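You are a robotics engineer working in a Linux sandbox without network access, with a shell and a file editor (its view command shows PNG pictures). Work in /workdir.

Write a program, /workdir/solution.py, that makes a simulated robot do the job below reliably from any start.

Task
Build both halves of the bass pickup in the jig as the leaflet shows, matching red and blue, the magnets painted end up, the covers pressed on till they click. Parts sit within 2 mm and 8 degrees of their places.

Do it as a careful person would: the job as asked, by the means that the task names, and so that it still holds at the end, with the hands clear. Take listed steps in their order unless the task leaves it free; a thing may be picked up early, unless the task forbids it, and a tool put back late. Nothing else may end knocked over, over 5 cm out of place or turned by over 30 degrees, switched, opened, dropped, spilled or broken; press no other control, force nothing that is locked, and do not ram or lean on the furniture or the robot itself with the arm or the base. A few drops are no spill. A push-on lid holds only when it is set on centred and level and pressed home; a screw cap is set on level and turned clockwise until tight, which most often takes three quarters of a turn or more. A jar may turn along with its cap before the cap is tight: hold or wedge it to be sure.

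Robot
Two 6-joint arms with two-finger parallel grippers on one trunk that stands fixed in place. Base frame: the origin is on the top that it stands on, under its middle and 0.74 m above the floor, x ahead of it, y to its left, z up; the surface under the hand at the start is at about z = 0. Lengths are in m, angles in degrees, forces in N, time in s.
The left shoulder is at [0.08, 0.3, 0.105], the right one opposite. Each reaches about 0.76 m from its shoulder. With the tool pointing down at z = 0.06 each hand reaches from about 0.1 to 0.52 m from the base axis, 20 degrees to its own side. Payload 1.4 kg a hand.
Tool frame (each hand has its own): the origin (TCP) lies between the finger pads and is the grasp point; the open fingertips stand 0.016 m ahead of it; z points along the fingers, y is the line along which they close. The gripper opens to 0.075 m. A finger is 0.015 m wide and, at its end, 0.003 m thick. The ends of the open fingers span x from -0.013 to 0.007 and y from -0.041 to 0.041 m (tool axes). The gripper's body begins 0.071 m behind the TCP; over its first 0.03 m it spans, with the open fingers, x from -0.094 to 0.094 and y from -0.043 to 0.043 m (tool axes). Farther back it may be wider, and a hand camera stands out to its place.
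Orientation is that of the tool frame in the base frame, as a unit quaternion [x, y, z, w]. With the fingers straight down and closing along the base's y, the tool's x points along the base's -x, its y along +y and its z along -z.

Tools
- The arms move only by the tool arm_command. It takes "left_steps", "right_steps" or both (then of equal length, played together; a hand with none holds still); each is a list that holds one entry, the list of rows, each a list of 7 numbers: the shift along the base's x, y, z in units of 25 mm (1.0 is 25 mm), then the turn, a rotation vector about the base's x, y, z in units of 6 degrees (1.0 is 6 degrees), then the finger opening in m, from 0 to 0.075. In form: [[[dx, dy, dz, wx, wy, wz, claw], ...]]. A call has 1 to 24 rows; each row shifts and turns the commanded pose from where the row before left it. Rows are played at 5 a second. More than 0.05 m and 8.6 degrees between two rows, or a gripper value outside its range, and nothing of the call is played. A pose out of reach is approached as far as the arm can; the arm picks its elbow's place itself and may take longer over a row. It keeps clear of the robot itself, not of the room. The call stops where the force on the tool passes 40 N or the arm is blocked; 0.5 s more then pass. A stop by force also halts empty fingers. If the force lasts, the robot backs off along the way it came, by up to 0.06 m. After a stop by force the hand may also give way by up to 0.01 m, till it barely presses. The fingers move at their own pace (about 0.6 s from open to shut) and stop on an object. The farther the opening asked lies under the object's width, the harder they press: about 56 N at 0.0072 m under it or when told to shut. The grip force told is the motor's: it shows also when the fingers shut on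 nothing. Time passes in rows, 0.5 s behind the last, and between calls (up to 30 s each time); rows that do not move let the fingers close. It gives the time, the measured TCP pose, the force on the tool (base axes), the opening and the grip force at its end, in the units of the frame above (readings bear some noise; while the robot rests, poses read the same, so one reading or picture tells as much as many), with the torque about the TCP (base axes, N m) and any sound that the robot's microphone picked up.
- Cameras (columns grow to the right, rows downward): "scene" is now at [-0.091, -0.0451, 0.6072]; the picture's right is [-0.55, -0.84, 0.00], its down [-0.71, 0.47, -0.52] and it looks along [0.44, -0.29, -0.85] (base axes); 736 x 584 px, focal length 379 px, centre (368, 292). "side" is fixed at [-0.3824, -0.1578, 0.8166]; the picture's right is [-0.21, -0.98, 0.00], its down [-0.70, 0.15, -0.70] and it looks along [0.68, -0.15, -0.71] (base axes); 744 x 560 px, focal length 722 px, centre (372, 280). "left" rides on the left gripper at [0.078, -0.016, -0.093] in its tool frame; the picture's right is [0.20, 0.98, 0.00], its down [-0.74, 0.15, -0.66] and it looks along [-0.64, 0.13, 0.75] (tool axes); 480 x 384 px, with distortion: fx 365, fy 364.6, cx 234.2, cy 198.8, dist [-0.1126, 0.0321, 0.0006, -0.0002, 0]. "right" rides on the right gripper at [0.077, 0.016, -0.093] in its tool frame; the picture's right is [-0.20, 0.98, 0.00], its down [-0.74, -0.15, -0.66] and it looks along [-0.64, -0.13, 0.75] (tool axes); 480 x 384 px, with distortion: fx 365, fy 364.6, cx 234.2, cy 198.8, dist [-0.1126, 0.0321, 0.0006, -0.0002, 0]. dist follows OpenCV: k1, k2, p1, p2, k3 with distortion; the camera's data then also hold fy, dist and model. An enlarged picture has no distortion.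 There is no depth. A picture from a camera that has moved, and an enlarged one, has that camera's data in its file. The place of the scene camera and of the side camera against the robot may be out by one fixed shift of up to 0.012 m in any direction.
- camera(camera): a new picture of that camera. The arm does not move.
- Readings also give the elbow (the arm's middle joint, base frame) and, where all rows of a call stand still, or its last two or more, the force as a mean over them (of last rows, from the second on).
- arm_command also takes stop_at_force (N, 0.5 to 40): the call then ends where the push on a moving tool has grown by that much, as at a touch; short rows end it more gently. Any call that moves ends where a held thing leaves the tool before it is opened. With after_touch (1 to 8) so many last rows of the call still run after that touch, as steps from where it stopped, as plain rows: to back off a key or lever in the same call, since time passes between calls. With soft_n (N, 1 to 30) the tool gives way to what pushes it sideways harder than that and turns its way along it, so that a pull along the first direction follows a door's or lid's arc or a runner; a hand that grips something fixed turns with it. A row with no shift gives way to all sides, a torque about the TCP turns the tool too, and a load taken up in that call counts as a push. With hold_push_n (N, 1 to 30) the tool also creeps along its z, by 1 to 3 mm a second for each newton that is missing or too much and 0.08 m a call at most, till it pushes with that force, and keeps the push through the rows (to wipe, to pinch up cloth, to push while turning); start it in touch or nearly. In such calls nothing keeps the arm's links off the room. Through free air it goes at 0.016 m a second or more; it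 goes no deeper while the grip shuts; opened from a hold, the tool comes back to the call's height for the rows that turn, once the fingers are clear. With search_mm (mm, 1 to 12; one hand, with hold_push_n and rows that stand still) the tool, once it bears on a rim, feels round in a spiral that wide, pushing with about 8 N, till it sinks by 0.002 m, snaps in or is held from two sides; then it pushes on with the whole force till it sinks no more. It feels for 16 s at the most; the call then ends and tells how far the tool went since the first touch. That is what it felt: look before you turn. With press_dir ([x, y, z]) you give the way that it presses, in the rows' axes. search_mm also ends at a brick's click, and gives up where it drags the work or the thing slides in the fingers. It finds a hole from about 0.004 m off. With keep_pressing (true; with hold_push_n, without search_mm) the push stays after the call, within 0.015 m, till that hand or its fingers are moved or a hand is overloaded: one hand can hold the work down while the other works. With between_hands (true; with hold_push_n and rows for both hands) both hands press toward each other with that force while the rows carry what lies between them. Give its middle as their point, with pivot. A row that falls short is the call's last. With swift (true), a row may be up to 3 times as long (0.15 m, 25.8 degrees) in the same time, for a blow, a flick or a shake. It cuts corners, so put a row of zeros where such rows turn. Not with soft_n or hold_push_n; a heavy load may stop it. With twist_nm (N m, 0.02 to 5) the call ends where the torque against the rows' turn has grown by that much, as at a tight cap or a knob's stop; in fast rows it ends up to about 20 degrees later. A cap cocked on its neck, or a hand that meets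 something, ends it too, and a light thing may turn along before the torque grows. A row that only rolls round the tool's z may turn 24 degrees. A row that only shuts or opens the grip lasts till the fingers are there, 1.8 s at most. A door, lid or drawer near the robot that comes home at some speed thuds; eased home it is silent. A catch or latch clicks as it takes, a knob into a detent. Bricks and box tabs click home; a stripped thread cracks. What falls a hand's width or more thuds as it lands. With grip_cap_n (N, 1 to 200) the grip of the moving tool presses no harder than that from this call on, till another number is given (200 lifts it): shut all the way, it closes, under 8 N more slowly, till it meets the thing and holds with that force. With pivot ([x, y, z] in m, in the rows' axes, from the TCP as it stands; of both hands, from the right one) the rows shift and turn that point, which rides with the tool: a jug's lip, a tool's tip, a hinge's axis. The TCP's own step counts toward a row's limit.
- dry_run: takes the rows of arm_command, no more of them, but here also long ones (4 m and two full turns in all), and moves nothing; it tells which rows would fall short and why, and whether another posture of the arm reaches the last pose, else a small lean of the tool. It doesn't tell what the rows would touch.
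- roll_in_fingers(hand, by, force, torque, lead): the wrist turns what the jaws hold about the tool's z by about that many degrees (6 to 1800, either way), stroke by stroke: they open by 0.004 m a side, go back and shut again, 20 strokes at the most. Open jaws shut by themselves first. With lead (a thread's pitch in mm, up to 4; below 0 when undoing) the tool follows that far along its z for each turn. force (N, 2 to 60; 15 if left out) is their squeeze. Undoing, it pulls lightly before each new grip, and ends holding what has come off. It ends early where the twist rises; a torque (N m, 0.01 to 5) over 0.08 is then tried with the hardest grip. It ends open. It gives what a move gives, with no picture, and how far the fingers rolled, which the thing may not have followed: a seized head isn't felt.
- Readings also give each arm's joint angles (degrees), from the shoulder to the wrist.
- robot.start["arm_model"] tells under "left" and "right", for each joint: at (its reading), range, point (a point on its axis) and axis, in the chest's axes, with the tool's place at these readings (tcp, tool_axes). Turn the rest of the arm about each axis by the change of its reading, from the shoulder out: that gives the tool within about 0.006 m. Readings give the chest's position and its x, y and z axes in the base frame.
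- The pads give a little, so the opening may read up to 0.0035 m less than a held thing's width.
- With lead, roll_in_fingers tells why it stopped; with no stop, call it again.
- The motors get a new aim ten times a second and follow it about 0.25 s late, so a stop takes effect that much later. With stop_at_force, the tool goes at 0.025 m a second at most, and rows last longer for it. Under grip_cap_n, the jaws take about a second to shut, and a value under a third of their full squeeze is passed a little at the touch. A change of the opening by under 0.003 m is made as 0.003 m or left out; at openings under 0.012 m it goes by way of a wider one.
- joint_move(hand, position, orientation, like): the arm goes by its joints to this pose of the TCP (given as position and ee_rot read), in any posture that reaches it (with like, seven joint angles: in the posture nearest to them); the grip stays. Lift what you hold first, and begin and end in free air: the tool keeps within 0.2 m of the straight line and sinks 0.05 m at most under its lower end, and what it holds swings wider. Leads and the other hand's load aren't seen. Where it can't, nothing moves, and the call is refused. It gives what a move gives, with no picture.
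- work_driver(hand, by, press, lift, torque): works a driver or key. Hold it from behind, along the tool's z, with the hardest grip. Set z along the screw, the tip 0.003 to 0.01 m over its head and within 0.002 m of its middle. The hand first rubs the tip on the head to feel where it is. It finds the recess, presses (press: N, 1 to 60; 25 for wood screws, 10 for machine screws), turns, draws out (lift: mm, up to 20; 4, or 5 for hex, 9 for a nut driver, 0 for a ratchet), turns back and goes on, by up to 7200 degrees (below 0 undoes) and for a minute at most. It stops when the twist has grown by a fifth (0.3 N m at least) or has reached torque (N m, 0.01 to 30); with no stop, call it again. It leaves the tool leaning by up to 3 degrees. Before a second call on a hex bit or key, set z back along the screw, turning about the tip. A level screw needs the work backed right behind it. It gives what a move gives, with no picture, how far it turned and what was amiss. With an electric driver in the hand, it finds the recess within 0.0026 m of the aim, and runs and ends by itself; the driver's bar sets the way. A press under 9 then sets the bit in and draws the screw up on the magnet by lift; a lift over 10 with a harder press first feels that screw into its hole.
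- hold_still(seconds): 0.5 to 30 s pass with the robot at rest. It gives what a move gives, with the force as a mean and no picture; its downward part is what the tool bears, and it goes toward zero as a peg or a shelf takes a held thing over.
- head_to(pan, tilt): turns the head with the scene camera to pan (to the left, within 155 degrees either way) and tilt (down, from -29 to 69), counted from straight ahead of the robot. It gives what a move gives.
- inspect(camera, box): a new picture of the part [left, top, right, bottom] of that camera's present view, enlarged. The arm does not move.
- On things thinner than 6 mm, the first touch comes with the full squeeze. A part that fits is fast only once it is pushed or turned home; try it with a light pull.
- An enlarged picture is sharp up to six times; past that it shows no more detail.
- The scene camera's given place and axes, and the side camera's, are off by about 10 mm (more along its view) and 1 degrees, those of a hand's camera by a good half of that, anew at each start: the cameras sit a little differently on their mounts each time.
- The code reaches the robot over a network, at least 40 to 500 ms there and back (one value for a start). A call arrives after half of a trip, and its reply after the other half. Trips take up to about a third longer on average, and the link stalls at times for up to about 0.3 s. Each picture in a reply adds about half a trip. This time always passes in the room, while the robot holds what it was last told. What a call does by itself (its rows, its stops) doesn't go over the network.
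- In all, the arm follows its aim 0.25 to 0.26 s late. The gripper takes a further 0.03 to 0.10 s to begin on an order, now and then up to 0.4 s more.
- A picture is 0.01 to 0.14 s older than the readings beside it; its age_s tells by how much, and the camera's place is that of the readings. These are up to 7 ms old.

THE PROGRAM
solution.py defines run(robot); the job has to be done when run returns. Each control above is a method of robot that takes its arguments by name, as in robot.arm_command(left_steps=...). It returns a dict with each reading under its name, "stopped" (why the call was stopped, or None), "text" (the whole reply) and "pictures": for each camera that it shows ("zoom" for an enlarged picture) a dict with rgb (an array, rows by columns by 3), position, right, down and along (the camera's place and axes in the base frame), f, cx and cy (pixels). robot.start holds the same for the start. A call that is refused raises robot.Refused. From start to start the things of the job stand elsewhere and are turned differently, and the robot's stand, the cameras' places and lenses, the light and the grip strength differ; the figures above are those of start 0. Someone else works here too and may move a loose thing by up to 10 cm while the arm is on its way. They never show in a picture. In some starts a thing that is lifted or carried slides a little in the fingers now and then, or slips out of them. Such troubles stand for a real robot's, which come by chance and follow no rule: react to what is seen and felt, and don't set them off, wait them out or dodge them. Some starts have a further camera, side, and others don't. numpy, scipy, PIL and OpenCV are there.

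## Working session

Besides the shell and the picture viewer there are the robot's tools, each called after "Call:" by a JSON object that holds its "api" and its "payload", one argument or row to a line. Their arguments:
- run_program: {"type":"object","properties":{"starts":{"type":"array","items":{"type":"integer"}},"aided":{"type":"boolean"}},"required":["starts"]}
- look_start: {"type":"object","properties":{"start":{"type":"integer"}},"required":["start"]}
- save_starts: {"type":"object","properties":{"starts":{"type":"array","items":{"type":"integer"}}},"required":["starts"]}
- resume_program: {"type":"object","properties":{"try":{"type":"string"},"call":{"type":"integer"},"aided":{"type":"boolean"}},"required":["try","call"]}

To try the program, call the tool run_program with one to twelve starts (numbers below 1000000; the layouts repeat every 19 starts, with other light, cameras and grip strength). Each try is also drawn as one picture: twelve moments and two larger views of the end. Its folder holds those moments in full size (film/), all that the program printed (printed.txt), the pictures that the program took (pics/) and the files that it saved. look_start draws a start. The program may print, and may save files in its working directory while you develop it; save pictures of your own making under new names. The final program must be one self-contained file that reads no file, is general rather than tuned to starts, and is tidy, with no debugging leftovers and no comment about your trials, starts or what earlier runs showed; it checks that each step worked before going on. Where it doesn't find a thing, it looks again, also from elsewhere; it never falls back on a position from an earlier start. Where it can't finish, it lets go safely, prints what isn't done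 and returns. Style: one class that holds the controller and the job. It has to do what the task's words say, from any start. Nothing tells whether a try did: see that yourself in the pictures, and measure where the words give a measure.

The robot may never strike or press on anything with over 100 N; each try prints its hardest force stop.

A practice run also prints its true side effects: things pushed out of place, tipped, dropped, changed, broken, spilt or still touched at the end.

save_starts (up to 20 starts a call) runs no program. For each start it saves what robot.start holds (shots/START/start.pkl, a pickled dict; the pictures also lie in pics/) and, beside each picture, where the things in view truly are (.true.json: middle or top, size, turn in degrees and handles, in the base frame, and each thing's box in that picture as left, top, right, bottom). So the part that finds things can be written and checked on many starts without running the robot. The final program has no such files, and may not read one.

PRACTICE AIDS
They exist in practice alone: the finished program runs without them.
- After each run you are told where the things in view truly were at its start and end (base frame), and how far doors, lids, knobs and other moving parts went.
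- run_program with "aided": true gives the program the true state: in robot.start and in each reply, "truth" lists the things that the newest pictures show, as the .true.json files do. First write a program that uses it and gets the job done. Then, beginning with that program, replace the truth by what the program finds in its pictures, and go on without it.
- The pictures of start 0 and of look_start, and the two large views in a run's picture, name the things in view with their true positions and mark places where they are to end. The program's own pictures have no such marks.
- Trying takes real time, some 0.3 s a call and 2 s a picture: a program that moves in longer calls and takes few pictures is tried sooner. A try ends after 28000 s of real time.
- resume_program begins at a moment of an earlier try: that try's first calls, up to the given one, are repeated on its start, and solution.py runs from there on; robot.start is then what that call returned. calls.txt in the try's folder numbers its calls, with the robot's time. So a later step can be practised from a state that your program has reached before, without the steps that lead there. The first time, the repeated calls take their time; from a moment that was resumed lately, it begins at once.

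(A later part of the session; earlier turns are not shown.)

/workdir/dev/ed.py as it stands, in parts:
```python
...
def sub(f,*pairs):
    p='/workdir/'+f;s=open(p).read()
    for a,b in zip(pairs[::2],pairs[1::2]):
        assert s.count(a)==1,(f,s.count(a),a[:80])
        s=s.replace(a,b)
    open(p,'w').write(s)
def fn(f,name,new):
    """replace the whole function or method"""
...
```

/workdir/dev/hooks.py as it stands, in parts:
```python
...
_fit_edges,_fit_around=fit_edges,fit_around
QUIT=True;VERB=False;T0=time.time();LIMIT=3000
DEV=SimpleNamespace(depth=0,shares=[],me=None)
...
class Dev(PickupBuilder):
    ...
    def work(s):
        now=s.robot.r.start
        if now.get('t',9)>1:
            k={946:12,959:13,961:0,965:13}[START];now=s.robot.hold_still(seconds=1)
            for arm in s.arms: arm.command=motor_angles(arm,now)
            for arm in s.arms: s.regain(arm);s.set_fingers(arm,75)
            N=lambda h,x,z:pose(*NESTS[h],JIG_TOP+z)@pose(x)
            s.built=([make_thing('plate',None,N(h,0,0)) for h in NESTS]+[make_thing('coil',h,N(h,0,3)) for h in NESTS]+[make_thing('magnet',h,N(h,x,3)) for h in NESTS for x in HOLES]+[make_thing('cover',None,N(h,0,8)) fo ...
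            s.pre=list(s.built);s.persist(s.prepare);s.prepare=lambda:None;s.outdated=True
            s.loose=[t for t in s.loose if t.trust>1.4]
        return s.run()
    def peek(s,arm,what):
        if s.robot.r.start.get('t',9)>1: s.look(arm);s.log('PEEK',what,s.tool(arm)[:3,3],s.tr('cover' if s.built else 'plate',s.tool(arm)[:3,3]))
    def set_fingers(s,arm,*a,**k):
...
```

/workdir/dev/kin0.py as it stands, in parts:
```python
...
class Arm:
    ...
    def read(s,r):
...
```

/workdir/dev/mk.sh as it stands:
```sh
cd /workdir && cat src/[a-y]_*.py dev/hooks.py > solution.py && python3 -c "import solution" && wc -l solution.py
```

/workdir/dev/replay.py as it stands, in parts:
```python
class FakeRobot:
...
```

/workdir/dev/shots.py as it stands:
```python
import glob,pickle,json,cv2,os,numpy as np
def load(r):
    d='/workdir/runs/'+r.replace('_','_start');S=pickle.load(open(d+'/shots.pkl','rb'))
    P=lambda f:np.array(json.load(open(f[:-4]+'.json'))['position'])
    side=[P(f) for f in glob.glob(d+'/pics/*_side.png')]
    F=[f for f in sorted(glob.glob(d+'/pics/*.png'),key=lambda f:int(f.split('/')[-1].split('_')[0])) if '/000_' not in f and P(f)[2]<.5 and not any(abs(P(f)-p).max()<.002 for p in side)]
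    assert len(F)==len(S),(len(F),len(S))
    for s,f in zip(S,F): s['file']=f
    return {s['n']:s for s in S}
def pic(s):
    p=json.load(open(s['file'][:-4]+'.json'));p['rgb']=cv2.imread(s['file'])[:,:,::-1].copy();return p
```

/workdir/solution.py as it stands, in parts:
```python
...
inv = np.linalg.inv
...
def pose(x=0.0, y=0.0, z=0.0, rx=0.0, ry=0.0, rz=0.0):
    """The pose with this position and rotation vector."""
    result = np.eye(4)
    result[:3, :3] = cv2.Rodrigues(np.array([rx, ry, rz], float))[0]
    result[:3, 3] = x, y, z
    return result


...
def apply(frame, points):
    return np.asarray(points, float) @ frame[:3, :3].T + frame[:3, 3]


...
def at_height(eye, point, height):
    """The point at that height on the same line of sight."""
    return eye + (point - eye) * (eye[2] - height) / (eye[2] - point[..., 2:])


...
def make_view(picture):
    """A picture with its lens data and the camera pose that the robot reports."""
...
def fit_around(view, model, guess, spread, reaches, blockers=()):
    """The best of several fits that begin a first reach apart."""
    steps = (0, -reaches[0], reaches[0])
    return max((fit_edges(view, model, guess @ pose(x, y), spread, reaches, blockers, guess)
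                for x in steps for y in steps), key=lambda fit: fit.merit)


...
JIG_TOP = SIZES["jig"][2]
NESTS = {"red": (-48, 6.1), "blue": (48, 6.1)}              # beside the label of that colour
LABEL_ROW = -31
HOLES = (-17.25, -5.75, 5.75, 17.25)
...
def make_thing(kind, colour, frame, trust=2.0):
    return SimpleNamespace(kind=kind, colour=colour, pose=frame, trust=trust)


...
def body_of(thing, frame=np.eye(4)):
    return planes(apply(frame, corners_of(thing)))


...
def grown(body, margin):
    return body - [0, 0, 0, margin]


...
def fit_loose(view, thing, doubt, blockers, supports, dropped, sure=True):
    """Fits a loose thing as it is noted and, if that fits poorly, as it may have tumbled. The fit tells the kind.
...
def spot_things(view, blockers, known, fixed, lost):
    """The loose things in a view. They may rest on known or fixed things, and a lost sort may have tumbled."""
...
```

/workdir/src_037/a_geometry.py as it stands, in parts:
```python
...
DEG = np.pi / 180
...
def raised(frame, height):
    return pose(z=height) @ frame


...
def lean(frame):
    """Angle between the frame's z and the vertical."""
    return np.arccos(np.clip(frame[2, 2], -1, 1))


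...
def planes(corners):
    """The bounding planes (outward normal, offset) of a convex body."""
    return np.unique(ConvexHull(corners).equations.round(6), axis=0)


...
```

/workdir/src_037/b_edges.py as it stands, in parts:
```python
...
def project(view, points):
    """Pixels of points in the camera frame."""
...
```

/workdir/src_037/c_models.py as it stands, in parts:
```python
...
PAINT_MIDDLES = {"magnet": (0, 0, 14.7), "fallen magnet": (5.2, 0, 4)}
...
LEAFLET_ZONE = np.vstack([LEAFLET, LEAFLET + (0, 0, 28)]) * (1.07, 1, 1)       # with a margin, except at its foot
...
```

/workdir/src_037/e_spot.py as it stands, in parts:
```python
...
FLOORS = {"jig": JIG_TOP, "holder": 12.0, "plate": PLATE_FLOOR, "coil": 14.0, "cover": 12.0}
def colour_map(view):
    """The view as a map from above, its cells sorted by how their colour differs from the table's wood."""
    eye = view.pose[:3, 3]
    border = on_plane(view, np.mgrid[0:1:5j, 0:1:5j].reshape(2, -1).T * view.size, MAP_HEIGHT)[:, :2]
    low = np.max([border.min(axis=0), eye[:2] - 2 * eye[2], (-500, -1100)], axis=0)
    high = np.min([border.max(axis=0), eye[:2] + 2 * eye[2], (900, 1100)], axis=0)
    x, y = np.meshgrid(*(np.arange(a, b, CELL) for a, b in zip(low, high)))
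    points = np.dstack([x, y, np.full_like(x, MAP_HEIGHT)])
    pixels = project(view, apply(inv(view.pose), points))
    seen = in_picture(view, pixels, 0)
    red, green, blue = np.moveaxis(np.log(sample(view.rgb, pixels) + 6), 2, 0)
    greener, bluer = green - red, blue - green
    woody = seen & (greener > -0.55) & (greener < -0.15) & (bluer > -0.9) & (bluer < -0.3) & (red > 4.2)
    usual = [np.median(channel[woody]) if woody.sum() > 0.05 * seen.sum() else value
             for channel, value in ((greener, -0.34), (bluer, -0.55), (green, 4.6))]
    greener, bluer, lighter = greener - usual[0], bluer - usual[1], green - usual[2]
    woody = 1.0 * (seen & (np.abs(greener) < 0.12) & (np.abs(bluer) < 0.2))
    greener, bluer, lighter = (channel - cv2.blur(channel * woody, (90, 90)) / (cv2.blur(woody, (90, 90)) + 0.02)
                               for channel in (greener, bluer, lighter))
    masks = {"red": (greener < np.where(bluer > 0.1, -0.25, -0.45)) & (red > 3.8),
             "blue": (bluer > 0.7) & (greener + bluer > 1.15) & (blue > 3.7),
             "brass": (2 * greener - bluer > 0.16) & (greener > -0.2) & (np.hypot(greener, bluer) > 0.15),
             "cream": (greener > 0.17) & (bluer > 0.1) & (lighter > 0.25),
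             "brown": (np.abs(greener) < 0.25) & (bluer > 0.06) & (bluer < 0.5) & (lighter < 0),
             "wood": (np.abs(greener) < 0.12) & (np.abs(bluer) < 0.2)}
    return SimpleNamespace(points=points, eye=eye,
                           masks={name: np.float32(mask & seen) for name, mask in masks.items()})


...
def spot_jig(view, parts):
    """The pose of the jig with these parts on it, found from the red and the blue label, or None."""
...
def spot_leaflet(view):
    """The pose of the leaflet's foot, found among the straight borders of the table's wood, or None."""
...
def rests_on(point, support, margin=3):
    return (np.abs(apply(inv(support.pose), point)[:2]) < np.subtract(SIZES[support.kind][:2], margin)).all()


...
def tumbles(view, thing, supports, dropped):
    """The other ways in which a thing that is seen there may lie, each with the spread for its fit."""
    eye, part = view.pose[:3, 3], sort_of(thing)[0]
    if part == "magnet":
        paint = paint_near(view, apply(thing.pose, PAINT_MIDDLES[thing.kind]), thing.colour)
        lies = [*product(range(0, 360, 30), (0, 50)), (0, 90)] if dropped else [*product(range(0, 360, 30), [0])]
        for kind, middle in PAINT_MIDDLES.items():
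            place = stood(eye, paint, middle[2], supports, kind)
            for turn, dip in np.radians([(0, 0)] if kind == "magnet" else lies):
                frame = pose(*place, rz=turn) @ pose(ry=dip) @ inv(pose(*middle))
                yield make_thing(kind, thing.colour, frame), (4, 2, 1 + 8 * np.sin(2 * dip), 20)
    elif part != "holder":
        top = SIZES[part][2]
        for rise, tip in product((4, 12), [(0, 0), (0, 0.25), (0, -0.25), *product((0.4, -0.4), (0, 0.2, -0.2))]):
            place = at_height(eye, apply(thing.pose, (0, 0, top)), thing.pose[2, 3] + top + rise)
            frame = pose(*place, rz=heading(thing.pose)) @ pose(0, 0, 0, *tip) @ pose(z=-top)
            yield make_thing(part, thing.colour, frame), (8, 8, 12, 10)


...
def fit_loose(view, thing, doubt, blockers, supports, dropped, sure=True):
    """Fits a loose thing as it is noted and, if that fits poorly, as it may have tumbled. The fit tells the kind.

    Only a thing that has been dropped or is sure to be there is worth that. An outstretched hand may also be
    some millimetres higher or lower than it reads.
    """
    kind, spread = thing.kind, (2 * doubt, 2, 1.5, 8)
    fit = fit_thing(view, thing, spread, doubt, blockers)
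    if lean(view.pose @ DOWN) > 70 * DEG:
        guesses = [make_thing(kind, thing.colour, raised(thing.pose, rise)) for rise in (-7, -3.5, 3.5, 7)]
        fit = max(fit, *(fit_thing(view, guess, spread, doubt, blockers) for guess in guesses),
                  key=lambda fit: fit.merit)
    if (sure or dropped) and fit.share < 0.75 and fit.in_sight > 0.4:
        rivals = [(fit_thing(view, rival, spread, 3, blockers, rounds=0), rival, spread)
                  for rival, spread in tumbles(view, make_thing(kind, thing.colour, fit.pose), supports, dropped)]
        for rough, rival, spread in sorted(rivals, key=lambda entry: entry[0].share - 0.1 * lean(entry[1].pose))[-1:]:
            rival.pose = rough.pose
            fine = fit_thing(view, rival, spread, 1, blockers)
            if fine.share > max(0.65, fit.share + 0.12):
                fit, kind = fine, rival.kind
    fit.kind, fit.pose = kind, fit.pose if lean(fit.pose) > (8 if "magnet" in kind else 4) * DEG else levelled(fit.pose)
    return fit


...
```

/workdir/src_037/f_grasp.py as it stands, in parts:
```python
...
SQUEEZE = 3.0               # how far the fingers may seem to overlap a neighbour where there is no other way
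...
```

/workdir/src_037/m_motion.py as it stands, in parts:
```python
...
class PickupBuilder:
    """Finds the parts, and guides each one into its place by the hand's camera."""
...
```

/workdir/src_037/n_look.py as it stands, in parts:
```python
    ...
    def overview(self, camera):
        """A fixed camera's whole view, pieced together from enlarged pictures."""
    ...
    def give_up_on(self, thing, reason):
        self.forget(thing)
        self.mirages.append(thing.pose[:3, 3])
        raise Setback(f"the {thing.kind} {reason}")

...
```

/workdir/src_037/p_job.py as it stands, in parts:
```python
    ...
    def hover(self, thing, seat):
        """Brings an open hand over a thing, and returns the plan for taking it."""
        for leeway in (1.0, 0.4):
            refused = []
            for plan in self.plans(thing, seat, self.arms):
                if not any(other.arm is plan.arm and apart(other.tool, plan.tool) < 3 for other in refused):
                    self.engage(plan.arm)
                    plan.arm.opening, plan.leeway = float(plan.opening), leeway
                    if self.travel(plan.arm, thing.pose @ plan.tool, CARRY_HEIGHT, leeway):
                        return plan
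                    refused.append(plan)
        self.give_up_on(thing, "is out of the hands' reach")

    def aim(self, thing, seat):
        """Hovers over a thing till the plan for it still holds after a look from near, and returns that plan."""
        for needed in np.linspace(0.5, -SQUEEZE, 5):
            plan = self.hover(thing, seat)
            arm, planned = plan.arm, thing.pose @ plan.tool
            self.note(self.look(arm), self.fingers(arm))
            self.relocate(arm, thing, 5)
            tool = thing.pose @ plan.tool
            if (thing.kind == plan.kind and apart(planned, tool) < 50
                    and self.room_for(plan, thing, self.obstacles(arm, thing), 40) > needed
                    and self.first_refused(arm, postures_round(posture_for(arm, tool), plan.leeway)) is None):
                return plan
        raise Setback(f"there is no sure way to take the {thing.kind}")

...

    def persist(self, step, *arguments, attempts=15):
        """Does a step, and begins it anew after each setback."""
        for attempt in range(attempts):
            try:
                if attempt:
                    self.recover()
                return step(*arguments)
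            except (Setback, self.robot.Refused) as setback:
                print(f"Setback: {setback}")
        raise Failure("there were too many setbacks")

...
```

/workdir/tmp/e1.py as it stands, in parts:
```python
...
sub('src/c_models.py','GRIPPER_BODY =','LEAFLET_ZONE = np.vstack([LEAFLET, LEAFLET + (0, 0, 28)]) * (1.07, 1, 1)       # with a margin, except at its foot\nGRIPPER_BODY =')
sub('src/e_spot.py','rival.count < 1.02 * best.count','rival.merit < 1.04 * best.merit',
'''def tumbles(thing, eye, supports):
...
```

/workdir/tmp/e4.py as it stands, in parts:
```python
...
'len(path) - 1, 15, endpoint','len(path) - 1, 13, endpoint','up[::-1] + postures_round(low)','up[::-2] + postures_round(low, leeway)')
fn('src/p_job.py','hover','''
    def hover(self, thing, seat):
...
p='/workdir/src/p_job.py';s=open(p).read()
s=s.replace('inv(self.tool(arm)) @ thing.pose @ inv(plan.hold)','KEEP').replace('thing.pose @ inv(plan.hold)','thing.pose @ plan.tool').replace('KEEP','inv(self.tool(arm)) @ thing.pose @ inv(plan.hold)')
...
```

```bash
cd /workdir && cat > dev/test_edge.py <<'EOF'
import sys,json,glob,importlib.util,time
import numpy as np,cv2
exec(open(sys.argv[1] if len(sys.argv)>1 else '/workdir/solution.py').read())
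np.set_printoptions(precision=1,suppress=True,linewidth=200)
D='/workdir/runs/037_start1915/pics/'
JIG=pose(279.5,80.5,0,rz=-np.pi/2)
N=lambda h,x,z:pose(*NESTS[h],JIG_TOP+z)@pose(x)
built=([make_thing('plate',None,N(h,0,0)) for h in NESTS]+[make_thing('coil',h,N(h,0,3)) for h in NESTS]+[make_thing('magnet',h,N(h,x,3)) for h in NESTS for x in HOLES])[:7]
labels=[make_thing("label", c, pose(x, LABEL_ROW, JIG_TOP)) for c,(x,_) in NESTS.items()]
fixed=[make_thing(t.kind,t.colour,JIG@t.pose) for t in (make_thing('jig',None,np.eye(4)),*labels,*built)]
def load(n):
    f=glob.glob(D+'%d_*.png'%n)[0];p=json.load(open(f[:-3]+'json'));p['rgb']=cv2.imread(f)[:,:,::-1];return make_view(p)
def fix(n):
    v=load(n)
    fit=max((fit_around(v,jig_edges,JIG@pose(x,y),[20,20,10,4,4,6],(10,6,4,3,2,1,1),[body_of(b,JIG) for b in built]) for x in (0,-20,20) for y in (0,-20,20)),key=lambda f:f.merit)
    print('jig',n,'%.2f'%fit.share);return JIG@inv(fit.pose)@v.pose
if __name__=='__main__':
  for base,L in ((450,(450,451)),(490,(490,491)),(557,(557,558))):
    P=fix(base)
    for n in L:
        v=load(n);v.pose=P
        T=spot_things(v,[],[],fixed,('magnet','red'))
        print(n,[(t.kind,t.colour,apply(inv(JIG),t.pose[:3,3]),round(t.trust,2)) for t in T if t.colour=='red'])
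        if n==491:
          for z in (0,18):
            top=at_height(P[:3,3],apply(JIG,(-98.5,-10.5,37)),z+19);t=make_thing('magnet','red',pose(*top[:2],z))
            f=fit_loose(v,t,5,[grown(body_of(fixed[0]),-1)],fixed,True);print('  reloc from',z,f.kind,apply(inv(JIG),f.pose[:3,3]),'%.2f'%f.share,'%.2f'%f.in_sight)
EOF
python3 dev/test_edge.py
```

```text
jig 450 0.83
450 [('magnet', 'red', array([-99.9, -10.7,  18. ]), np.float64(1.95))]
451 [('magnet', 'red', array([-99.5, -10.8,  18. ]), np.float64(1.91))]
jig 490 0.53
490 [('magnet', 'red', array([-92.3,  -7.9,   0. ]), np.float64(1.84)), ('fallen magnet', 'red', array([13. , 11.6, 29.5]), np.float64(1.19))]
491 []
  reloc from 0 magnet [-89.7  -6.9  -0.6] 0.57 0.46
  reloc from 18 magnet [-99.4 -11.3  18.4] 0.97 1.00
jig 557 0.81
557 [('magnet', 'red', array([-100. ,  -10.5,   18. ]), np.float64(1.93))]
558 [('magnet', 'red', array([-99.7, -10.8,  18. ]), np.float64(1.89))]
```

```bash
cd /workdir && cat > dev/test_phantom.py <<'EOF'
import sys
src=open('/workdir/dev/test_edge.py').read().split("if __name__")[0];exec(src)
class R:
    def __init__(s,n): s.n=n
    def pic(s):
        f=glob.glob(D+'%d_*.png'%s.n)[0];s.n+=1;p=json.load(open(f[:-3]+'json'));p['rgb']=np.ascontiguousarray(cv2.imread(f)[:,:,::-1]);return p
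    def camera(s,camera): return {'pictures':{camera:s.pic()}}
    def inspect(s,camera,box): return {'pictures':{'zoom':s.pic()}}
ims=[]
for n,cam in ((456,'scene'),(581,'side')):
    v=PickupBuilder.overview(SimpleNamespace(robot=R(n)),cam)
    seen=spot_jig(v,built);v.pose=JIG@inv(seen)@v.pose
    L=spot_leaflet(v);B=[planes(apply(L,LEAFLET_ZONE))] if L is not None else []
    T=spot_things(v,B,[],fixed,('magnet','red'));im=np.ascontiguousarray(np.uint8(v.rgb[:,:,::-1]))
    for t in T:
        print(cam,t.kind,t.colour,t.pose[:3,3],'%.2f'%t.trust,'lean %.0f'%(lean(t.pose)/DEG))
        p=project(v,apply(inv(v.pose),t.pose[:3,3])).astype(int);cv2.circle(im,tuple(p.tolist()),40,(0,255,0) if t.colour=='red' else (255,255,0),4)
    ims.append(cv2.resize(im,(700,540),interpolation=cv2.INTER_AREA))
cv2.imwrite('/workdir/tmp/a.png',np.hstack(ims))
EOF
time python3 dev/test_phantom.py
```

```text
scene holder None [241.8 295.5   0. ] 1.88 lean 0
scene holder None [ 250.3 -159.6    0. ] 1.74 lean 0
scene cover None [424.3 -81.1   0. ] 1.62 lean 0
scene cover None [329.8 231.7   0. ] 1.53 lean 0
scene magnet red [279.4 184.3   0. ] 1.86 lean 0
scene fallen magnet red [231.9 155.2   7.3] 1.37 lean 58
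scene fallen magnet red [ -75.7 -475.1    6. ] 1.29 lean 50
scene magnet blue [ 248.  -176.4    6. ] 1.79 lean 0
scene magnet blue [358.8  29.8   0. ] 1.77 lean 0
scene magnet blue [ 174.8 -125.1    0. ] 1.75 lean 0
scene magnet blue [163.2 -90.    0. ] 1.75 lean 0
side holder None [241.7 295.4  -0. ] 1.90 lean 0
side cover None [329.8 231.5  -0. ] 1.53 lean 0
side magnet red [268.1 179.2  18. ] 1.83 lean 0
side fallen magnet red [243.2 105.3  24.6] 1.18 lean 55
side magnet blue [163. -90.   0.] 1.84 lean 0
side magnet blue [358.4  29.9   0. ] 1.81 lean 0
side magnet blue [ 174.6 -125.3    0. ] 1.78 lean 0
real	0m43.610s
user	0m43.422s
sys	0m0.249s
```

View /workdir/tmp/a.png

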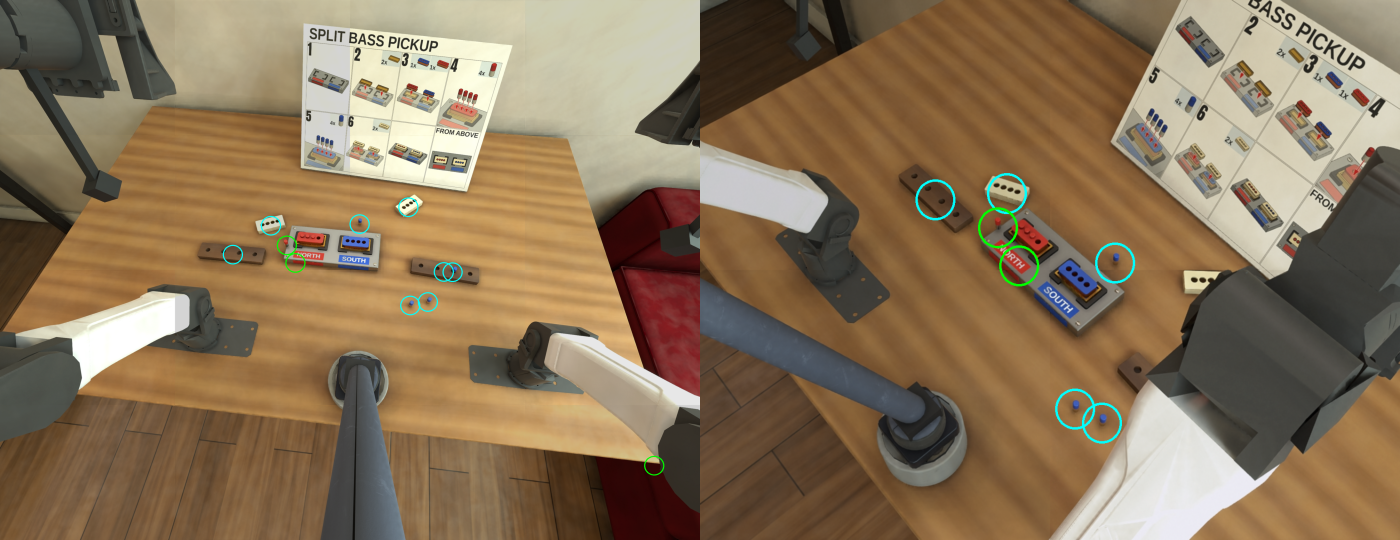

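```bash
cd /workdir && cat > tmp/e.py <<'EOF'
exec(open('dev/ed.py').read())
fn('src/e_spot.py','stood','''
def stood(eye, point, height, supports, kind, margin=3):
    """Where the point truly lies that is seen there and is that high over the underside of a thing of this kind.

    The thing is on a support if it would stand there by the margin from its edge, or would else be inside it.
    """
    floors = [0.0]
    for support in (support for support in supports if support.kind in FLOORS):
        floor = support.pose[2, 3] + FLOORS[support.kind] - 6 * ((kind, support.kind) == ("magnet", "holder"))
        if (rests_on(at_height(eye, point, floor + height), support, margin)
                or rests_on(at_height(eye, point, support.pose[2, 3] + height), support)):
            floors.append(floor)
    return at_height(eye, point, max(floors) + height)
''')
sub('src/e_spot.py',
'''        lies = [*product(range(0, 360, 30), (0, 50)), (0, 90)] if dropped else [*product(range(0, 360, 30), [0])]
        for kind, middle in PAINT_MIDDLES.items():
            place = stood(eye, paint, middle[2], supports, kind)
            for turn, dip in np.radians([(0, 0)] if kind == "magnet" else lies):
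''','''        propped = dropped and any(support.kind in FLOORS and rests_on(paint, support, -30) for support in supports)
        lies = [*product(range(0, 360, 30), (0, 50) if propped else (0,))] + [(0, 90)] * dropped
        for kind, middle in PAINT_MIDDLES.items():
            places = {tuple(stood(eye, paint, middle[2], supports, kind, margin)) for margin in (-6, 3, 20)}
            for place, (turn, dip) in product(sorted(places), np.radians([(0, 0)] if kind == "magnet" else lies)):
''',
"    if (sure or dropped) and fit.share < 0.75 and fit.in_sight > 0.4:",
"    if fit.share < 0.75 and (sure or (dropped and fit.in_sight > 0.4)):")
sub('src/p_job.py',
'''and returns the plan for taking it."""''','''and returns the plan for taking it, or None."""''',
'''                    refused.append(plan)
        self.give_up_on(thing, "is out of the hands' reach")
''','''                    refused.append(plan)
        return None
''',
'''        for needed in np.linspace(0.5, -SQUEEZE, 5):
            plan = self.hover(thing, seat)
''','''        for looks, needed in enumerate(np.linspace(0.5, -SQUEEZE, 5)):
            plan = self.hover(thing, seat)
            if plan is None and not looks:      # from afar it may seem more hemmed in than it is
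                plan = self.hover(make_thing(thing.kind, thing.colour, raised(thing.pose, 25)), seat)
            if plan is None:
                self.give_up_on(thing, "is out of the hands' reach")
''',
"attempts=15","attempts=25")
EOF
python3 tmp/e.py && python3 dev/lint.py && cat src/[a-z]_*.py > tmp/new.py && python3 dev/test_edge.py tmp/new.py && python3 dev/test_phantom.py tmp/new.py | grep red; head -30 dev/test_spot.py; head -40 dev/replay.py
```

```text
unused local leaflet_edges eye
unused local measure goal
1891 lines; longest 120 ; over 125: 0
jig 450 0.83
450 [('magnet', 'red', array([-99.9, -10.7,  18. ]), np.float64(1.95))]
451 [('magnet', 'red', array([-99.5, -10.8,  18. ]), np.float64(1.91))]
jig 490 0.53
490 [('magnet', 'red', array([-98.6, -11. ,  18. ]), np.float64(1.9)), ('fallen magnet', 'red', array([13. , 11.6, 29.5]), np.float64(1.19))]
491 [('magnet', 'red', array([-99.4, -11.3,  18. ]), np.float64(1.91))]
  reloc from 0 magnet [-99.4 -11.3  18.4] 0.97 1.00
  reloc from 18 magnet [-99.4 -11.3  18.4] 0.97 1.00
jig 557 0.81
557 [('magnet', 'red', array([-100. ,  -10.5,   18. ]), np.float64(1.93))]
558 [('magnet', 'red', array([-99.7, -10.8,  18. ]), np.float64(1.89))]
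scene magnet red [279.4 184.3   0. ] 1.86 lean 0
scene fallen magnet red [231.9 155.2   7.3] 1.37 lean 58
side magnet red [268.1 179.2  18. ] 1.83 lean 0
side fallen magnet red [243.2 105.3  24.6] 1.18 lean 55
exec(open('/workdir/dev/tools.py').read());exec(open('/workdir/dev/replay.py').read());import time
def overview(d,k=0):
    r=FakeRobot(d);i=[i for i,f in enumerate(r.files) if f.endswith('_scene.png')][k];r.files=r.files[i:]
    return PickupBuilder.overview(SimpleNamespace(robot=r),'scene')
def one(a):
    d,k=a;s=int(d.split('start')[1]);v=get_tiles(d) if '012_' in d else overview(d,k);TR=truth_all(s)
    J=spot_jig(v,[]);J0=levelled(J,0);v.pose=J0@inv(J)@v.pose
    me=PickupBuilder.__new__(PickupBuilder);me.jig=J0;me.leaflet=spot_leaflet(v);me.loose=[];me.built=[];me.tabletop=[];me.mirages=[];me.trunk=[];t0=time.time()
    me.note(v,[column(np.array(a),np.array(b),r) for a,b,r in(((0,0,0),(0,0,40),60),((0,0,40),(-10,0,95),48))]);bad=[];odd=[]
    for t in me.loose:
        name=NAMES.get(t.kind) or f'{t.colour} {sort_of(t)[0]}'
        c=[(norm(np.array(x['centre'][:2])*1000-t.pose[:2,3]),i) for i,x in enumerate(TR) if x['name']==name and not x.get('hit')]
        txt='%s%s%.2f(%.0f,%.0f,%.0f,%.0f°)'%((t.colour or ' ')[0],t.kind[:3],t.trust,*t.pose[:3,3],lean(t.pose)/DEG)
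        if c and min(c)[0]<30:
            TR[min(c)[1]]['hit']=1
            if lean(t.pose)>.01 or t.kind[0]=='f' or t.pose[2,3] not in(0,3,6): odd.append(txt)
        else: bad.append(txt)
    return '%d %.0fs'%(s,time.time()-t0),'BAD',*bad,'ODD',*odd,'MISSED',*[(x['name'],x['centre'][:2]) for x in TR if not x.get('hit') and 'leaf' not in x['name']]
if __name__=='__main__':
    import multiprocessing as mp;cv2.setNumThreads(1)
    A=[(d,0) for p in sys.argv[1:] for d in sorted(glob.glob('runs/'+p))]
    for r in mp.Pool(2).imap(one,A): print(*r,flush=True)
class FakeRobot:
    def __init__(s,d):
        s.files=[f for f in sorted(glob.glob(d+'/pics/*.png')) if not os.path.basename(f).startswith('000')]
    def nxt(s,key):
        f=s.files.pop(0);p=json.load(open(f[:-4]+'.json'));p['rgb']=cv2.imread(f)[:,:,::-1].copy();return {'pictures':{key:p}}
    def camera(s,camera): return s.nxt(camera)
    def inspect(s,**k): return s.nxt('zoom')
def get_overview(d):
    return PickupBuilder.overview(SimpleNamespace(robot=FakeRobot(d)),'scene')
def truth_of(start):
    out=[]
    for f in glob.glob(f'/workdir/shots/{start%19}/pics/*.true.json'):
        for t in json.load(open(f))['things']:
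            if not any(t['name']==o['name'] and norm(np.subtract(t['centre'],o['centre']))<.003 for o in out): out.append(t)
    return out
NAMES={'plate':'base plate','cover':'pickup cover','holder':'magnet holder'}
def nm(t): return NAMES.get(t.kind) or f'{t.colour} {t.kind}'
def truth_all(start):
    out=truth_of(start)
    for d in glob.glob('/workdir/runs/01[23]_*'):
        if int(d.split('start')[1])%19==start%19:
            for t in pickle.load(open(d+'/shots.pkl','rb'))[0]['truth']:
                if not any(t['name']==o['name'] and norm(np.subtract(t['centre'],o['centre']))<.003 for o in out): out.append(t)
    return out
def get_tiles(d):
    S=pickle.load(open(d+'/shots.pkl','rb'));plain=S[0]['pic'];zoom=3;size=np.array(plain['rgb'].shape[1::-1])
    whole=dict(plain);whole.update({k:zoom*plain[k] for k in('f','cx','cy')},rgb=cv2.resize(plain['rgb'],zoom*size))
    for s in S:
        if s['tag']=='tile':
            p=s['pic'];sc=whole['f']/p['f'];sh=[whole[k]-.5-sc*(p[k]-.5) for k in('cx','cy')]
            cv2.warpAffine(p['rgb'],np.c_[sc*np.eye(2),sh],zoom*size,whole['rgb'],borderMode=cv2.BORDER_TRANSPARENT)
    return make_view(whole)
```

```bash
cd /workdir && sed -i 's/if n==491:/if n in(451,491,558):/' dev/test_edge.py && python3 dev/test_edge.py tmp/new.py | grep reloc; head -3 dev/tools.py | cut -c1-200; timeout 500 python3 dev/test_spot.py '037_*' '035_*' 2>&1 | cut -c1-260; sed -i 's/k={946:12,/k={1915:7,946:12,/; s/^QUIT=True/QUIT=False/' dev/hooks.py; sed -i "s/if s.robot.r.start.get('t',9)>1: s.look(arm);s.log('PEEK'/if 0: s.look(arm);s.log('PEEK'/" dev/hooks.py; sh dev/mk.sh
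```

```text
  reloc from 0 magnet [-99.9 -10.5  15.3] 1.00 0.48
  reloc from 18 magnet [-99.5 -10.7  15.9] 1.00 0.48
  reloc from 0 magnet [-99.4 -11.3  18.4] 0.97 1.00
  reloc from 18 magnet [-99.4 -11.3  18.4] 0.97 1.00
  reloc from 0 magnet [-100.1  -10.5   15.2] 0.98 0.48
  reloc from 18 magnet [-99.7 -10.8  15.9] 0.98 0.48
import sys,glob,pickle,json,os
sys.path[:0]=['/workdir/tmp','/workdir/dev']
from mont import mont
1912 9s BAD ODD MISSED
1913 10s BAD  hol1.55(114,19,0,0°) ODD MISSED
1914 10s BAD  hol1.77(113,-88,0,0°) ODD MISSED
1915 12s BAD ODD MISSED
1916 11s BAD ODD MISSED
1917 9s BAD rmag1.84(553,393,0,0°) bmag1.88(129,145,6,0°) ODD MISSED ('blue magnet', [0.164, 0.19])
1918 9s BAD ODD bmag1.35(443,-219,18,0°) MISSED
1919 9s BAD  hol1.51(112,-63,0,0°) ODD MISSED
1920 9s BAD  hol1.65(165,-24,0,0°) ODD MISSED
1921 11s BAD ODD MISSED
1928 10s BAD ODD MISSED
1929 10s BAD bmag1.77(582,-445,0,0°) ODD MISSED
1900 11s BAD  hol1.53(107,-63,0,0°) ODD MISSED
1901 9s BAD  hol1.67(468,-370,0,0°)  hol1.63(153,-21,0,0°)  cov1.74(173,-185,0,0°)  cov1.68(527,-247,0,0°) rcoi1.75(227,15,0,0°) bcoi1.79(703,-193,0,0°)  pla1.81(193,148,0,0°)  pla1.82(329,14,0,0°) rmag1.87(285,-23,0,0°) rmag1.72(126,92,0,0°) rmag1.82(417,-94,
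1902 10s BAD ODD MISSED
1903 9s BAD  hol1.52(180,-56,0,0°) ODD MISSED
1904 11s BAD ODD MISSED
1905 9s BAD bmag1.66(61,59,0,0°) ODD MISSED
1907 9s BAD  hol1.61(162,-36,0,0°) ODD MISSED
1909 8s BAD ODD MISSED
1910 10s BAD bmag1.69(595,-450,0,0°) ODD MISSED
1911 10s BAD ODD MISSED
2034 solution.py
```

Call:
{"api": "save_starts", "payload": {
  "starts": [1915]
}}

```text
shots/1915: start.pkl, pics/000_scene.true.json, pics/000_right.true.json, pics/000_left.true.json, pics/000_side.true.json
```

Call:
{"api": "resume_program", "payload": {
  "try": "037_start1915",
  "call": 584,
  "aided": true
}}

```text
start 1915: the program ran to its end; ended at 1335 s after 72 calls; force stops 0; side effects: none; picture: runs/039_start1915/film.png
truly, at the start (base frame, m): base plate middle [0.43, -0.002, 0.004], turned 179.0 degrees; red coil middle [0.116, 0.055, 0.007], turned -173.0 degrees; red magnet middle [0.339, 0.431, 0.009], turned 79.0 degrees; red magnet middle [0.315, 0.345, 0.009], turned 68.0 degrees; red magnet middle [0.171, 0.275, 0.009], turned 54.0 degrees; red magnet middle [0.422, 0.094, 0.009], turned -175.0 degrees; base plate middle [0.366, -0.229, 0.004], turned -54.0 degrees; blue coil middle [0.116, -0.13, 0.007], turned 60.0 degrees; blue magnet middle [0.358, 0.029, 0.009], turned 124.0 degrees; blue magnet middle [0.164, -0.09, 0.009], turned -49.0 degrees; blue magnet middle [0.249, -0.177, 0.015], turned -95.0 degrees; blue magnet middle [0.175, -0.126, 0.009], turned 157.0 degrees; pickup cover middle [0.33, 0.231, 0.006], turned -65.0 degrees; pickup cover middle [0.424, -0.081, 0.006], turned 135.0 degrees; magnet holder middle [0.242, 0.295, 0.006], turned -90.0 degrees; magnet holder middle [0.25, -0.16, 0.006], turned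 -95.0 degrees
truly, at the end (base frame, m): base plate middle [0.286, 0.128, 0.022], turned 90.0 degrees; red coil middle [0.285, 0.129, 0.028], turned 90.0 degrees; red magnet middle [0.285, 0.123, 0.03], turned -14.0 degrees; red magnet middle [0.286, 0.135, 0.03], turned -20.0 degrees; red magnet middle [0.285, 0.112, 0.03], turned 77.0 degrees; red magnet middle [0.286, 0.146, 0.03], turned -83.0 degrees; base plate middle [0.286, 0.032, 0.022], turned -90.0 degrees; blue coil middle [0.285, 0.033, 0.028], turned 90.0 degrees; blue magnet middle [0.358, 0.029, 0.009], turned 124.0 degrees; blue magnet middle [0.164, -0.09, 0.009], turned -49.0 degrees; blue magnet middle [0.249, -0.177, 0.015], turned -95.0 degrees; blue magnet middle [0.175, -0.126, 0.009], turned 157.0 degrees; pickup cover middle [0.33, 0.231, 0.006], turned -65.0 degrees; pickup cover middle [0.424, -0.081, 0.006], turned 135.0 degrees; magnet holder middle [0.242, 0.295, 0.006], turned -90.0 degrees; magnet holder middle [0.25, -0.16, 0.006], turned -95.0 degrees
```

```bash
cd /workdir && cp tmp/solution_037.py solution.py; grep -v '^ *$' runs/039_start1915/printed.txt | cut -c1-220 | tail -45
```

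```text
46/1295   reloc 0.95 [-0.3  1.  -0.1  0.   0.   0. ] mag z 17.9 true [269, 179, 18, 18] -13.0 0
49/1301   reloc 0.97 [-0.9 -0.2  0.3  0.   0.   0. ] mag z 18.3 true [269, 179, 18, 18] -13.0 0
56/1313   hold 0.69 [ 0.  -0.4  0.1 -0.3  1.  -0. ] gap 6.5
56/1313    m 0.69 0.91 [-2.4 -4.8 37.6  1.1  0.5 -0. ] F [ 0.8  0.7 -0.6] true [292, 109, 58, 58] 77.0 2
58/1316    m 0.69 0.99 [-0.1  0.4 17.   0.5 -0.   0. ] F [ 1.3 -0.1  0.4] true [285, 112, 38, 38] 77.0 1
64/1324    m 0.69 1.00 [ 0.4  0.1 16.7  0.3 -0.1  0. ] F [ 0.6  0.4 -1.2] true [286, 113, 37, 38] 77.0 1
69/1331    m 0.69 0.91 [-0.4 -1.1  2.7  0.1  0.1 -0. ] F [ 0.2 -1.   0. ] true [287, 112, 23, 24] 78.0 1
72/1335   CHECK 0.92 1.00  [0.4 0.7 0.  0.  0.  1.1] true [285, 112, 21, 20] 77.0 0
72/1335 INSTALL magnet blue
Traceback (most recent call last):
  File "solution.py", line 2031, in run
    try: getattr(e,'work',e.build)()
         ~~~~~~~~~~~~~~~~~~~~~~~~~^^
  File "solution.py", line 2014, in work
    return s.run()
           ~~~~~^^
  File "solution.py", line 1876, in run
    self.build()
    ~~~~~~~~~~^^
  File "solution.py", line 1858, in build
    self.install("magnet", half, half, coils[half], pose(x))
    ~~~~~~~~~~~~^^^^^^^^^^^^^^^^^^^^^^^^^^^^^^^^^^^^^^^^^^^^
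  File "solution.py", line 1995, in install
    s.log('INSTALL',kind,half);return super().install(kind,colour,half,*a)
                                      ~~~~~~~~~~~~~~~^^^^^^^^^^^^^^^^^^^^^
  File "solution.py", line 1848, in install
    self.built.append(self.persist(self.fill, seat))
                      ~~~~~~~~~~~~^^^^^^^^^^^^^^^^^
  File "solution.py", line 1795, in persist
    return step(*arguments)
  File "solution.py", line 1823, in fill
    self.clear(make_thing("coil", None, self.jig @ seat.base.pose))
    ~~~~~~~~~~^^^^^^^^^^^^^^^^^^^^^^^^^^^^^^^^^^^^^^^^^^^^^^^^^^^^^
  File "solution.py", line 1651, in clear
    self.put_down(self.pick(rider, None).arm, None)
                  ~~~~~~~~~^^^^^^^^^^^^^
  File "solution.py", line 1597, in pick
    plan = self.aim(thing, seat)
  File "solution.py", line 1580, in aim
    plan = self.hover(thing, seat)
  File "solution.py", line 1946, in hover
    p=super().hover(thing,seat);G=inv(p.hold)@DOWN;s.log(' hover',thing.kind,thing.pose[:3,3],p.arm.name,'direct' if p.direct else p.use.upper(),'tilt %.0f'%(lean(thing.pose@G)/DEG),'open',p.opening,'cost %.0f'%p.cost,'q
                                      ^^^^^^
AttributeError: 'NoneType' object has no attribute 'hold'
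72/1335 END built 8 real 239 cpu 72
```

```bash
cd /workdir && sed -i "s/p=super().hover(thing,seat);G=inv/p=super().hover(thing,seat)\n        if p is None: return s.log(' NO PLAN',thing.kind,thing.pose[:3,3],'%.2f'%thing.trust)\n        G=inv/" dev/hooks.py && grep -v '^ *$' runs/039_start1915/printed.txt | cut -c1-420 | head -14
```

```text
7/1193 SEARCH
25/1194  found _hol(256,297,0|1.9) _hol(262,-158,0|1.7) _cov(436,-81,0|1.6) _cov(344,233,0|1.5) rmag(282,181,18|1.9) bmag(259,-175,6|1.8) bmag(371,31,0|1.8) bmag(186,-123,0|1.8) bmag(175,-88,0|1.8)
29/1216  cal left 1 0.92 [-1.1  0.2  0.1 -0.5  1.7  1.2] [ 2.8 -3.8 -0.8] [  84.3  -15.7 -100.4]
32/1224  cal left 2 0.92 [-0.8  0.4 -0.  -0.3  1.6  1.5] [ 5.3 -2.3 -0.1] [  84.3  -15.7 -100.4]
32/1224 INSTALL magnet red
32/1224 SEARCH
36/1229  found rfal(296,59,42|1.3)
42/1258  found rfal(289,22,42|1.5) rfal(290,33,41|1.2)
44/1295  hover magnet [282.  181.4  18. ] left direct tilt 0 open 30 cost 0 q [ 35.   2. 109.  69.  90. -40.]
46/1295   reloc 0.95 [-0.3  1.  -0.1  0.   0.   0. ] mag z 17.9 true [269, 179, 18, 18] -13.0 0
49/1301   reloc 0.97 [-0.9 -0.2  0.3  0.   0.   0. ] mag z 18.3 true [269, 179, 18, 18] -13.0 0
56/1313   hold 0.69 [ 0.  -0.4  0.1 -0.3  1.  -0. ] gap 6.5
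56/1313    m 0.69 0.91 [-2.4 -4.8 37.6  1.1  0.5 -0. ] F [ 0.8  0.7 -0.6] true [292, 109, 58, 58] 77.0 2
58/1316    m 0.69 0.99 [-0.1  0.4 17.   0.5 -0.   0. ] F [ 1.3 -0.1  0.4] true [285, 112, 38, 38] 77.0 1
```

```bash
cd /workdir && ls runs/039_start1915/pics/*.png | sed 's/.*\///' | tr '\n' ' ' | cut -c1-900; cat > tmp/t.py <<'EOF'
import sys
sys.argv=['x','/workdir/tmp/new.py']
src=open('/workdir/dev/test_edge.py').read().split("if __name__")[0];exec(src)
D='/workdir/runs/037_start1915/pics/';ims=[]
for n in (446,447,452):
    v=load(n);c=colour_map(v);P=project(v,apply(inv(v.pose),c.points[c.masks['red']>0]))
    im=np.ascontiguousarray(np.uint8(v.rgb[:,:,::-1]))
    for p in P.astype(int): cv2.circle(im,tuple(p.tolist()),2,(0,255,0),-1)
    ims.append(cv2.resize(im,(480,384),interpolation=cv2.INTER_AREA))
cv2.imwrite('/workdir/tmp/a.png',np.hstack(ims))
EOF
python3 tmp/t.py
```

```text
651_scene.png 652_zoom.png 653_zoom.png 654_zoom.png 655_zoom.png 656_zoom.png 657_zoom.png 658_zoom.png 659_zoom.png 660_zoom.png 661_zoom.png 662_zoom.png 663_zoom.png 664_zoom.png 665_zoom.png 666_zoom.png 667_zoom.png 670_left.png 671_left.png 674_left.png 677_left.png 678_zoom.png 679_zoom.png 683_left.png 684_zoom.png 685_zoom.png 688_left.png 689_zoom.png 692_zoom.png 698_zoom.png 699_zoom.png 701_zoom.png 707_zoom.png 713_zoom.png 716_zoom.png 
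```

View /workdir/tmp/a.png

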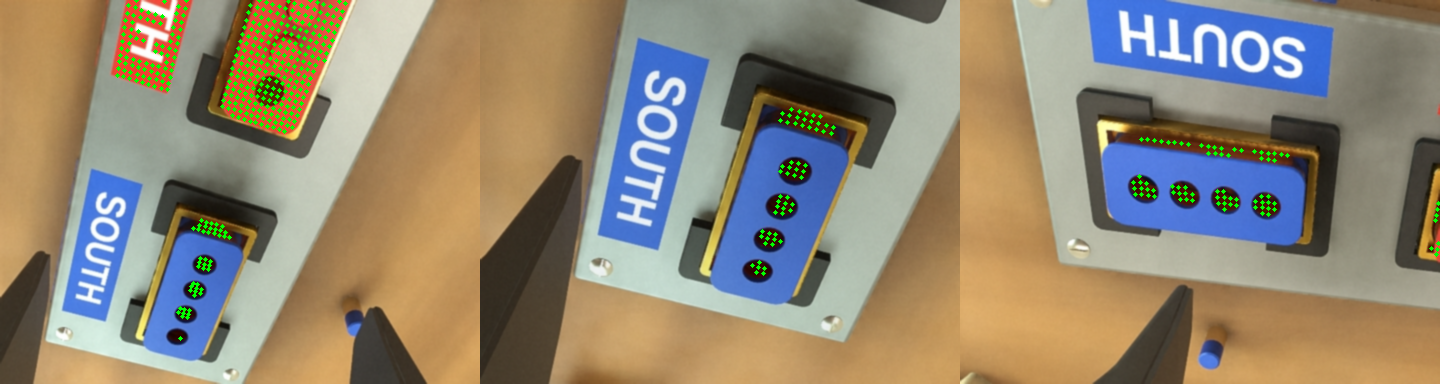

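```bash
cd /workdir && cat > tmp/t.py <<'EOF'
import sys,glob,json,os,pickle
src=open('/workdir/tmp/new.py').read().replace('''    masks = {"red": (greener''','''    global CH;CH=(red,lighter-greener,greener,bluer)
    masks = {"red": (greener''');exec(src);exec(open('/workdir/dev/replay.py').read())
np.set_printoptions(precision=2,suppress=True,linewidth=200)
def ld(f):
    p=json.load(open(f[:-3]+'json'));p['rgb']=cv2.imread(f)[:,:,::-1];return make_view(p)
def stats(v):
    c=colour_map(v);m=np.uint8(c.masks['red']);n,lab,st,ce=cv2.connectedComponentsWithStats(m);out=[]
    for i in range(1,n):
        if 6<=st[i,4]<=70:
            a=np.uint8(lab==i);ring=(cv2.dilate(a,np.ones((7,7)))>0)&(cv2.dilate(a,np.ones((3,3)))==0)
            k='hole' if c.masks['blue'][ring].mean()>.5 else 'mag' if c.masks['wood'][ring].mean()>.7 and np.median(CH[3][a>0])>.1 else None
            if k: out.append((k,np.percentile(CH[1][a>0],(25,75)),np.percentile(CH[0][a>0],(25,75))))
    return out
def one(d):
    r=FakeRobot(d);i=[i for i,f in enumerate(r.files) if f.endswith('_scene.png')][0];r.files=r.files[i:]
    S=stats(PickupBuilder.overview(SimpleNamespace(robot=r),'scene'));H=[]
    for f in sorted(glob.glob(d+'/pics/*_left.png')+glob.glob(d+'/pics/*_right.png'))[:16]:
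        try: H+=stats(ld(f))
        except Exception as e: pass
    g=lambda L,k,j,q,fn:'%5.2f'%fn([x[j][q] for x in L if x[0]==k] or [np.nan])
    return d[-4:],'scene mag min',g(S,'mag',1,0,min),g(S,'mag',2,0,min),'hand mag min',g(H,'mag',1,0,min),g(H,'mag',2,0,min),'hole max',g(S+H,'hole',1,1,max),g(S+H,'hole',2,1,max),sum(x[0]=='hole' for x in S+H)
import multiprocessing as mp;cv2.setNumThreads(1)
for r in mp.Pool(2).imap(one,sorted(glob.glob('runs/03[57]_*'))): print(*r,flush=True)
EOF
timeout 550 python3 tmp/t.py
```

```text
1900 scene mag min -0.28  4.61 hand mag min -0.30  4.57 hole max   nan   nan 0
1901 scene mag min -0.35  4.78 hand mag min -0.22  4.71 hole max   nan   nan 0
1902 scene mag min -0.19  4.98 hand mag min -0.23  4.51 hole max -0.93  3.89 2
1903 scene mag min -0.17  4.80 hand mag min -0.10  4.72 hole max   nan   nan 0
1904 scene mag min -0.09  4.97 hand mag min -0.19  4.67 hole max   nan   nan 0
1905 scene mag min  0.04  4.97 hand mag min -0.50  4.54 hole max   nan   nan 0
1907 scene mag min -0.29  4.79 hand mag min -0.30  4.71 hole max   nan   nan 0
1909 scene mag min -0.07  4.97 hand mag min -0.16  4.82 hole max   nan   nan 0
1910 scene mag min -0.17  4.73 hand mag min -0.01  4.92 hole max   nan   nan 0
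1911 scene mag min -0.19  4.71 hand mag min -0.13  4.80 hole max   nan   nan 0
1912 scene mag min -0.17  4.79 hand mag min -0.08  5.05 hole max -0.86  4.45 7
1913 scene mag min -0.13  4.96 hand mag min  0.02  4.82 hole max   nan   nan 0
1914 scene mag min -0.40  4.58 hand mag min -0.20  4.58 hole max   nan   nan 0
1915 scene mag min  0.01  5.13 hand mag min -0.10  4.96 hole max   nan   nan 0
1916 scene mag min -0.37  4.55 hand mag min -0.20  4.77 hole max -0.97  4.07 2
1917 scene mag min -0.02  5.00 hand mag min -0.17  4.72 hole max   nan   nan 0
1918 scene mag min -0.18  4.75 hand mag min -0.18  4.69 hole max -1.20  3.98 1
1919 scene mag min -0.16  4.87 hand mag min -0.30  4.49 hole max   nan   nan 0
1920 scene mag min -0.19  4.77 hand mag min -0.22  4.57 hole max   nan   nan 0
1921 scene mag min -0.83  4.29 hand mag min -0.14  4.78 hole max -0.73  4.24 3
1928 scene mag min -0.05  4.74 hand mag min -0.15  4.71 hole max   nan   nan 0
1929 scene mag min -0.16  4.79 hand mag min -0.07  4.71 hole max   nan   nan 0
```

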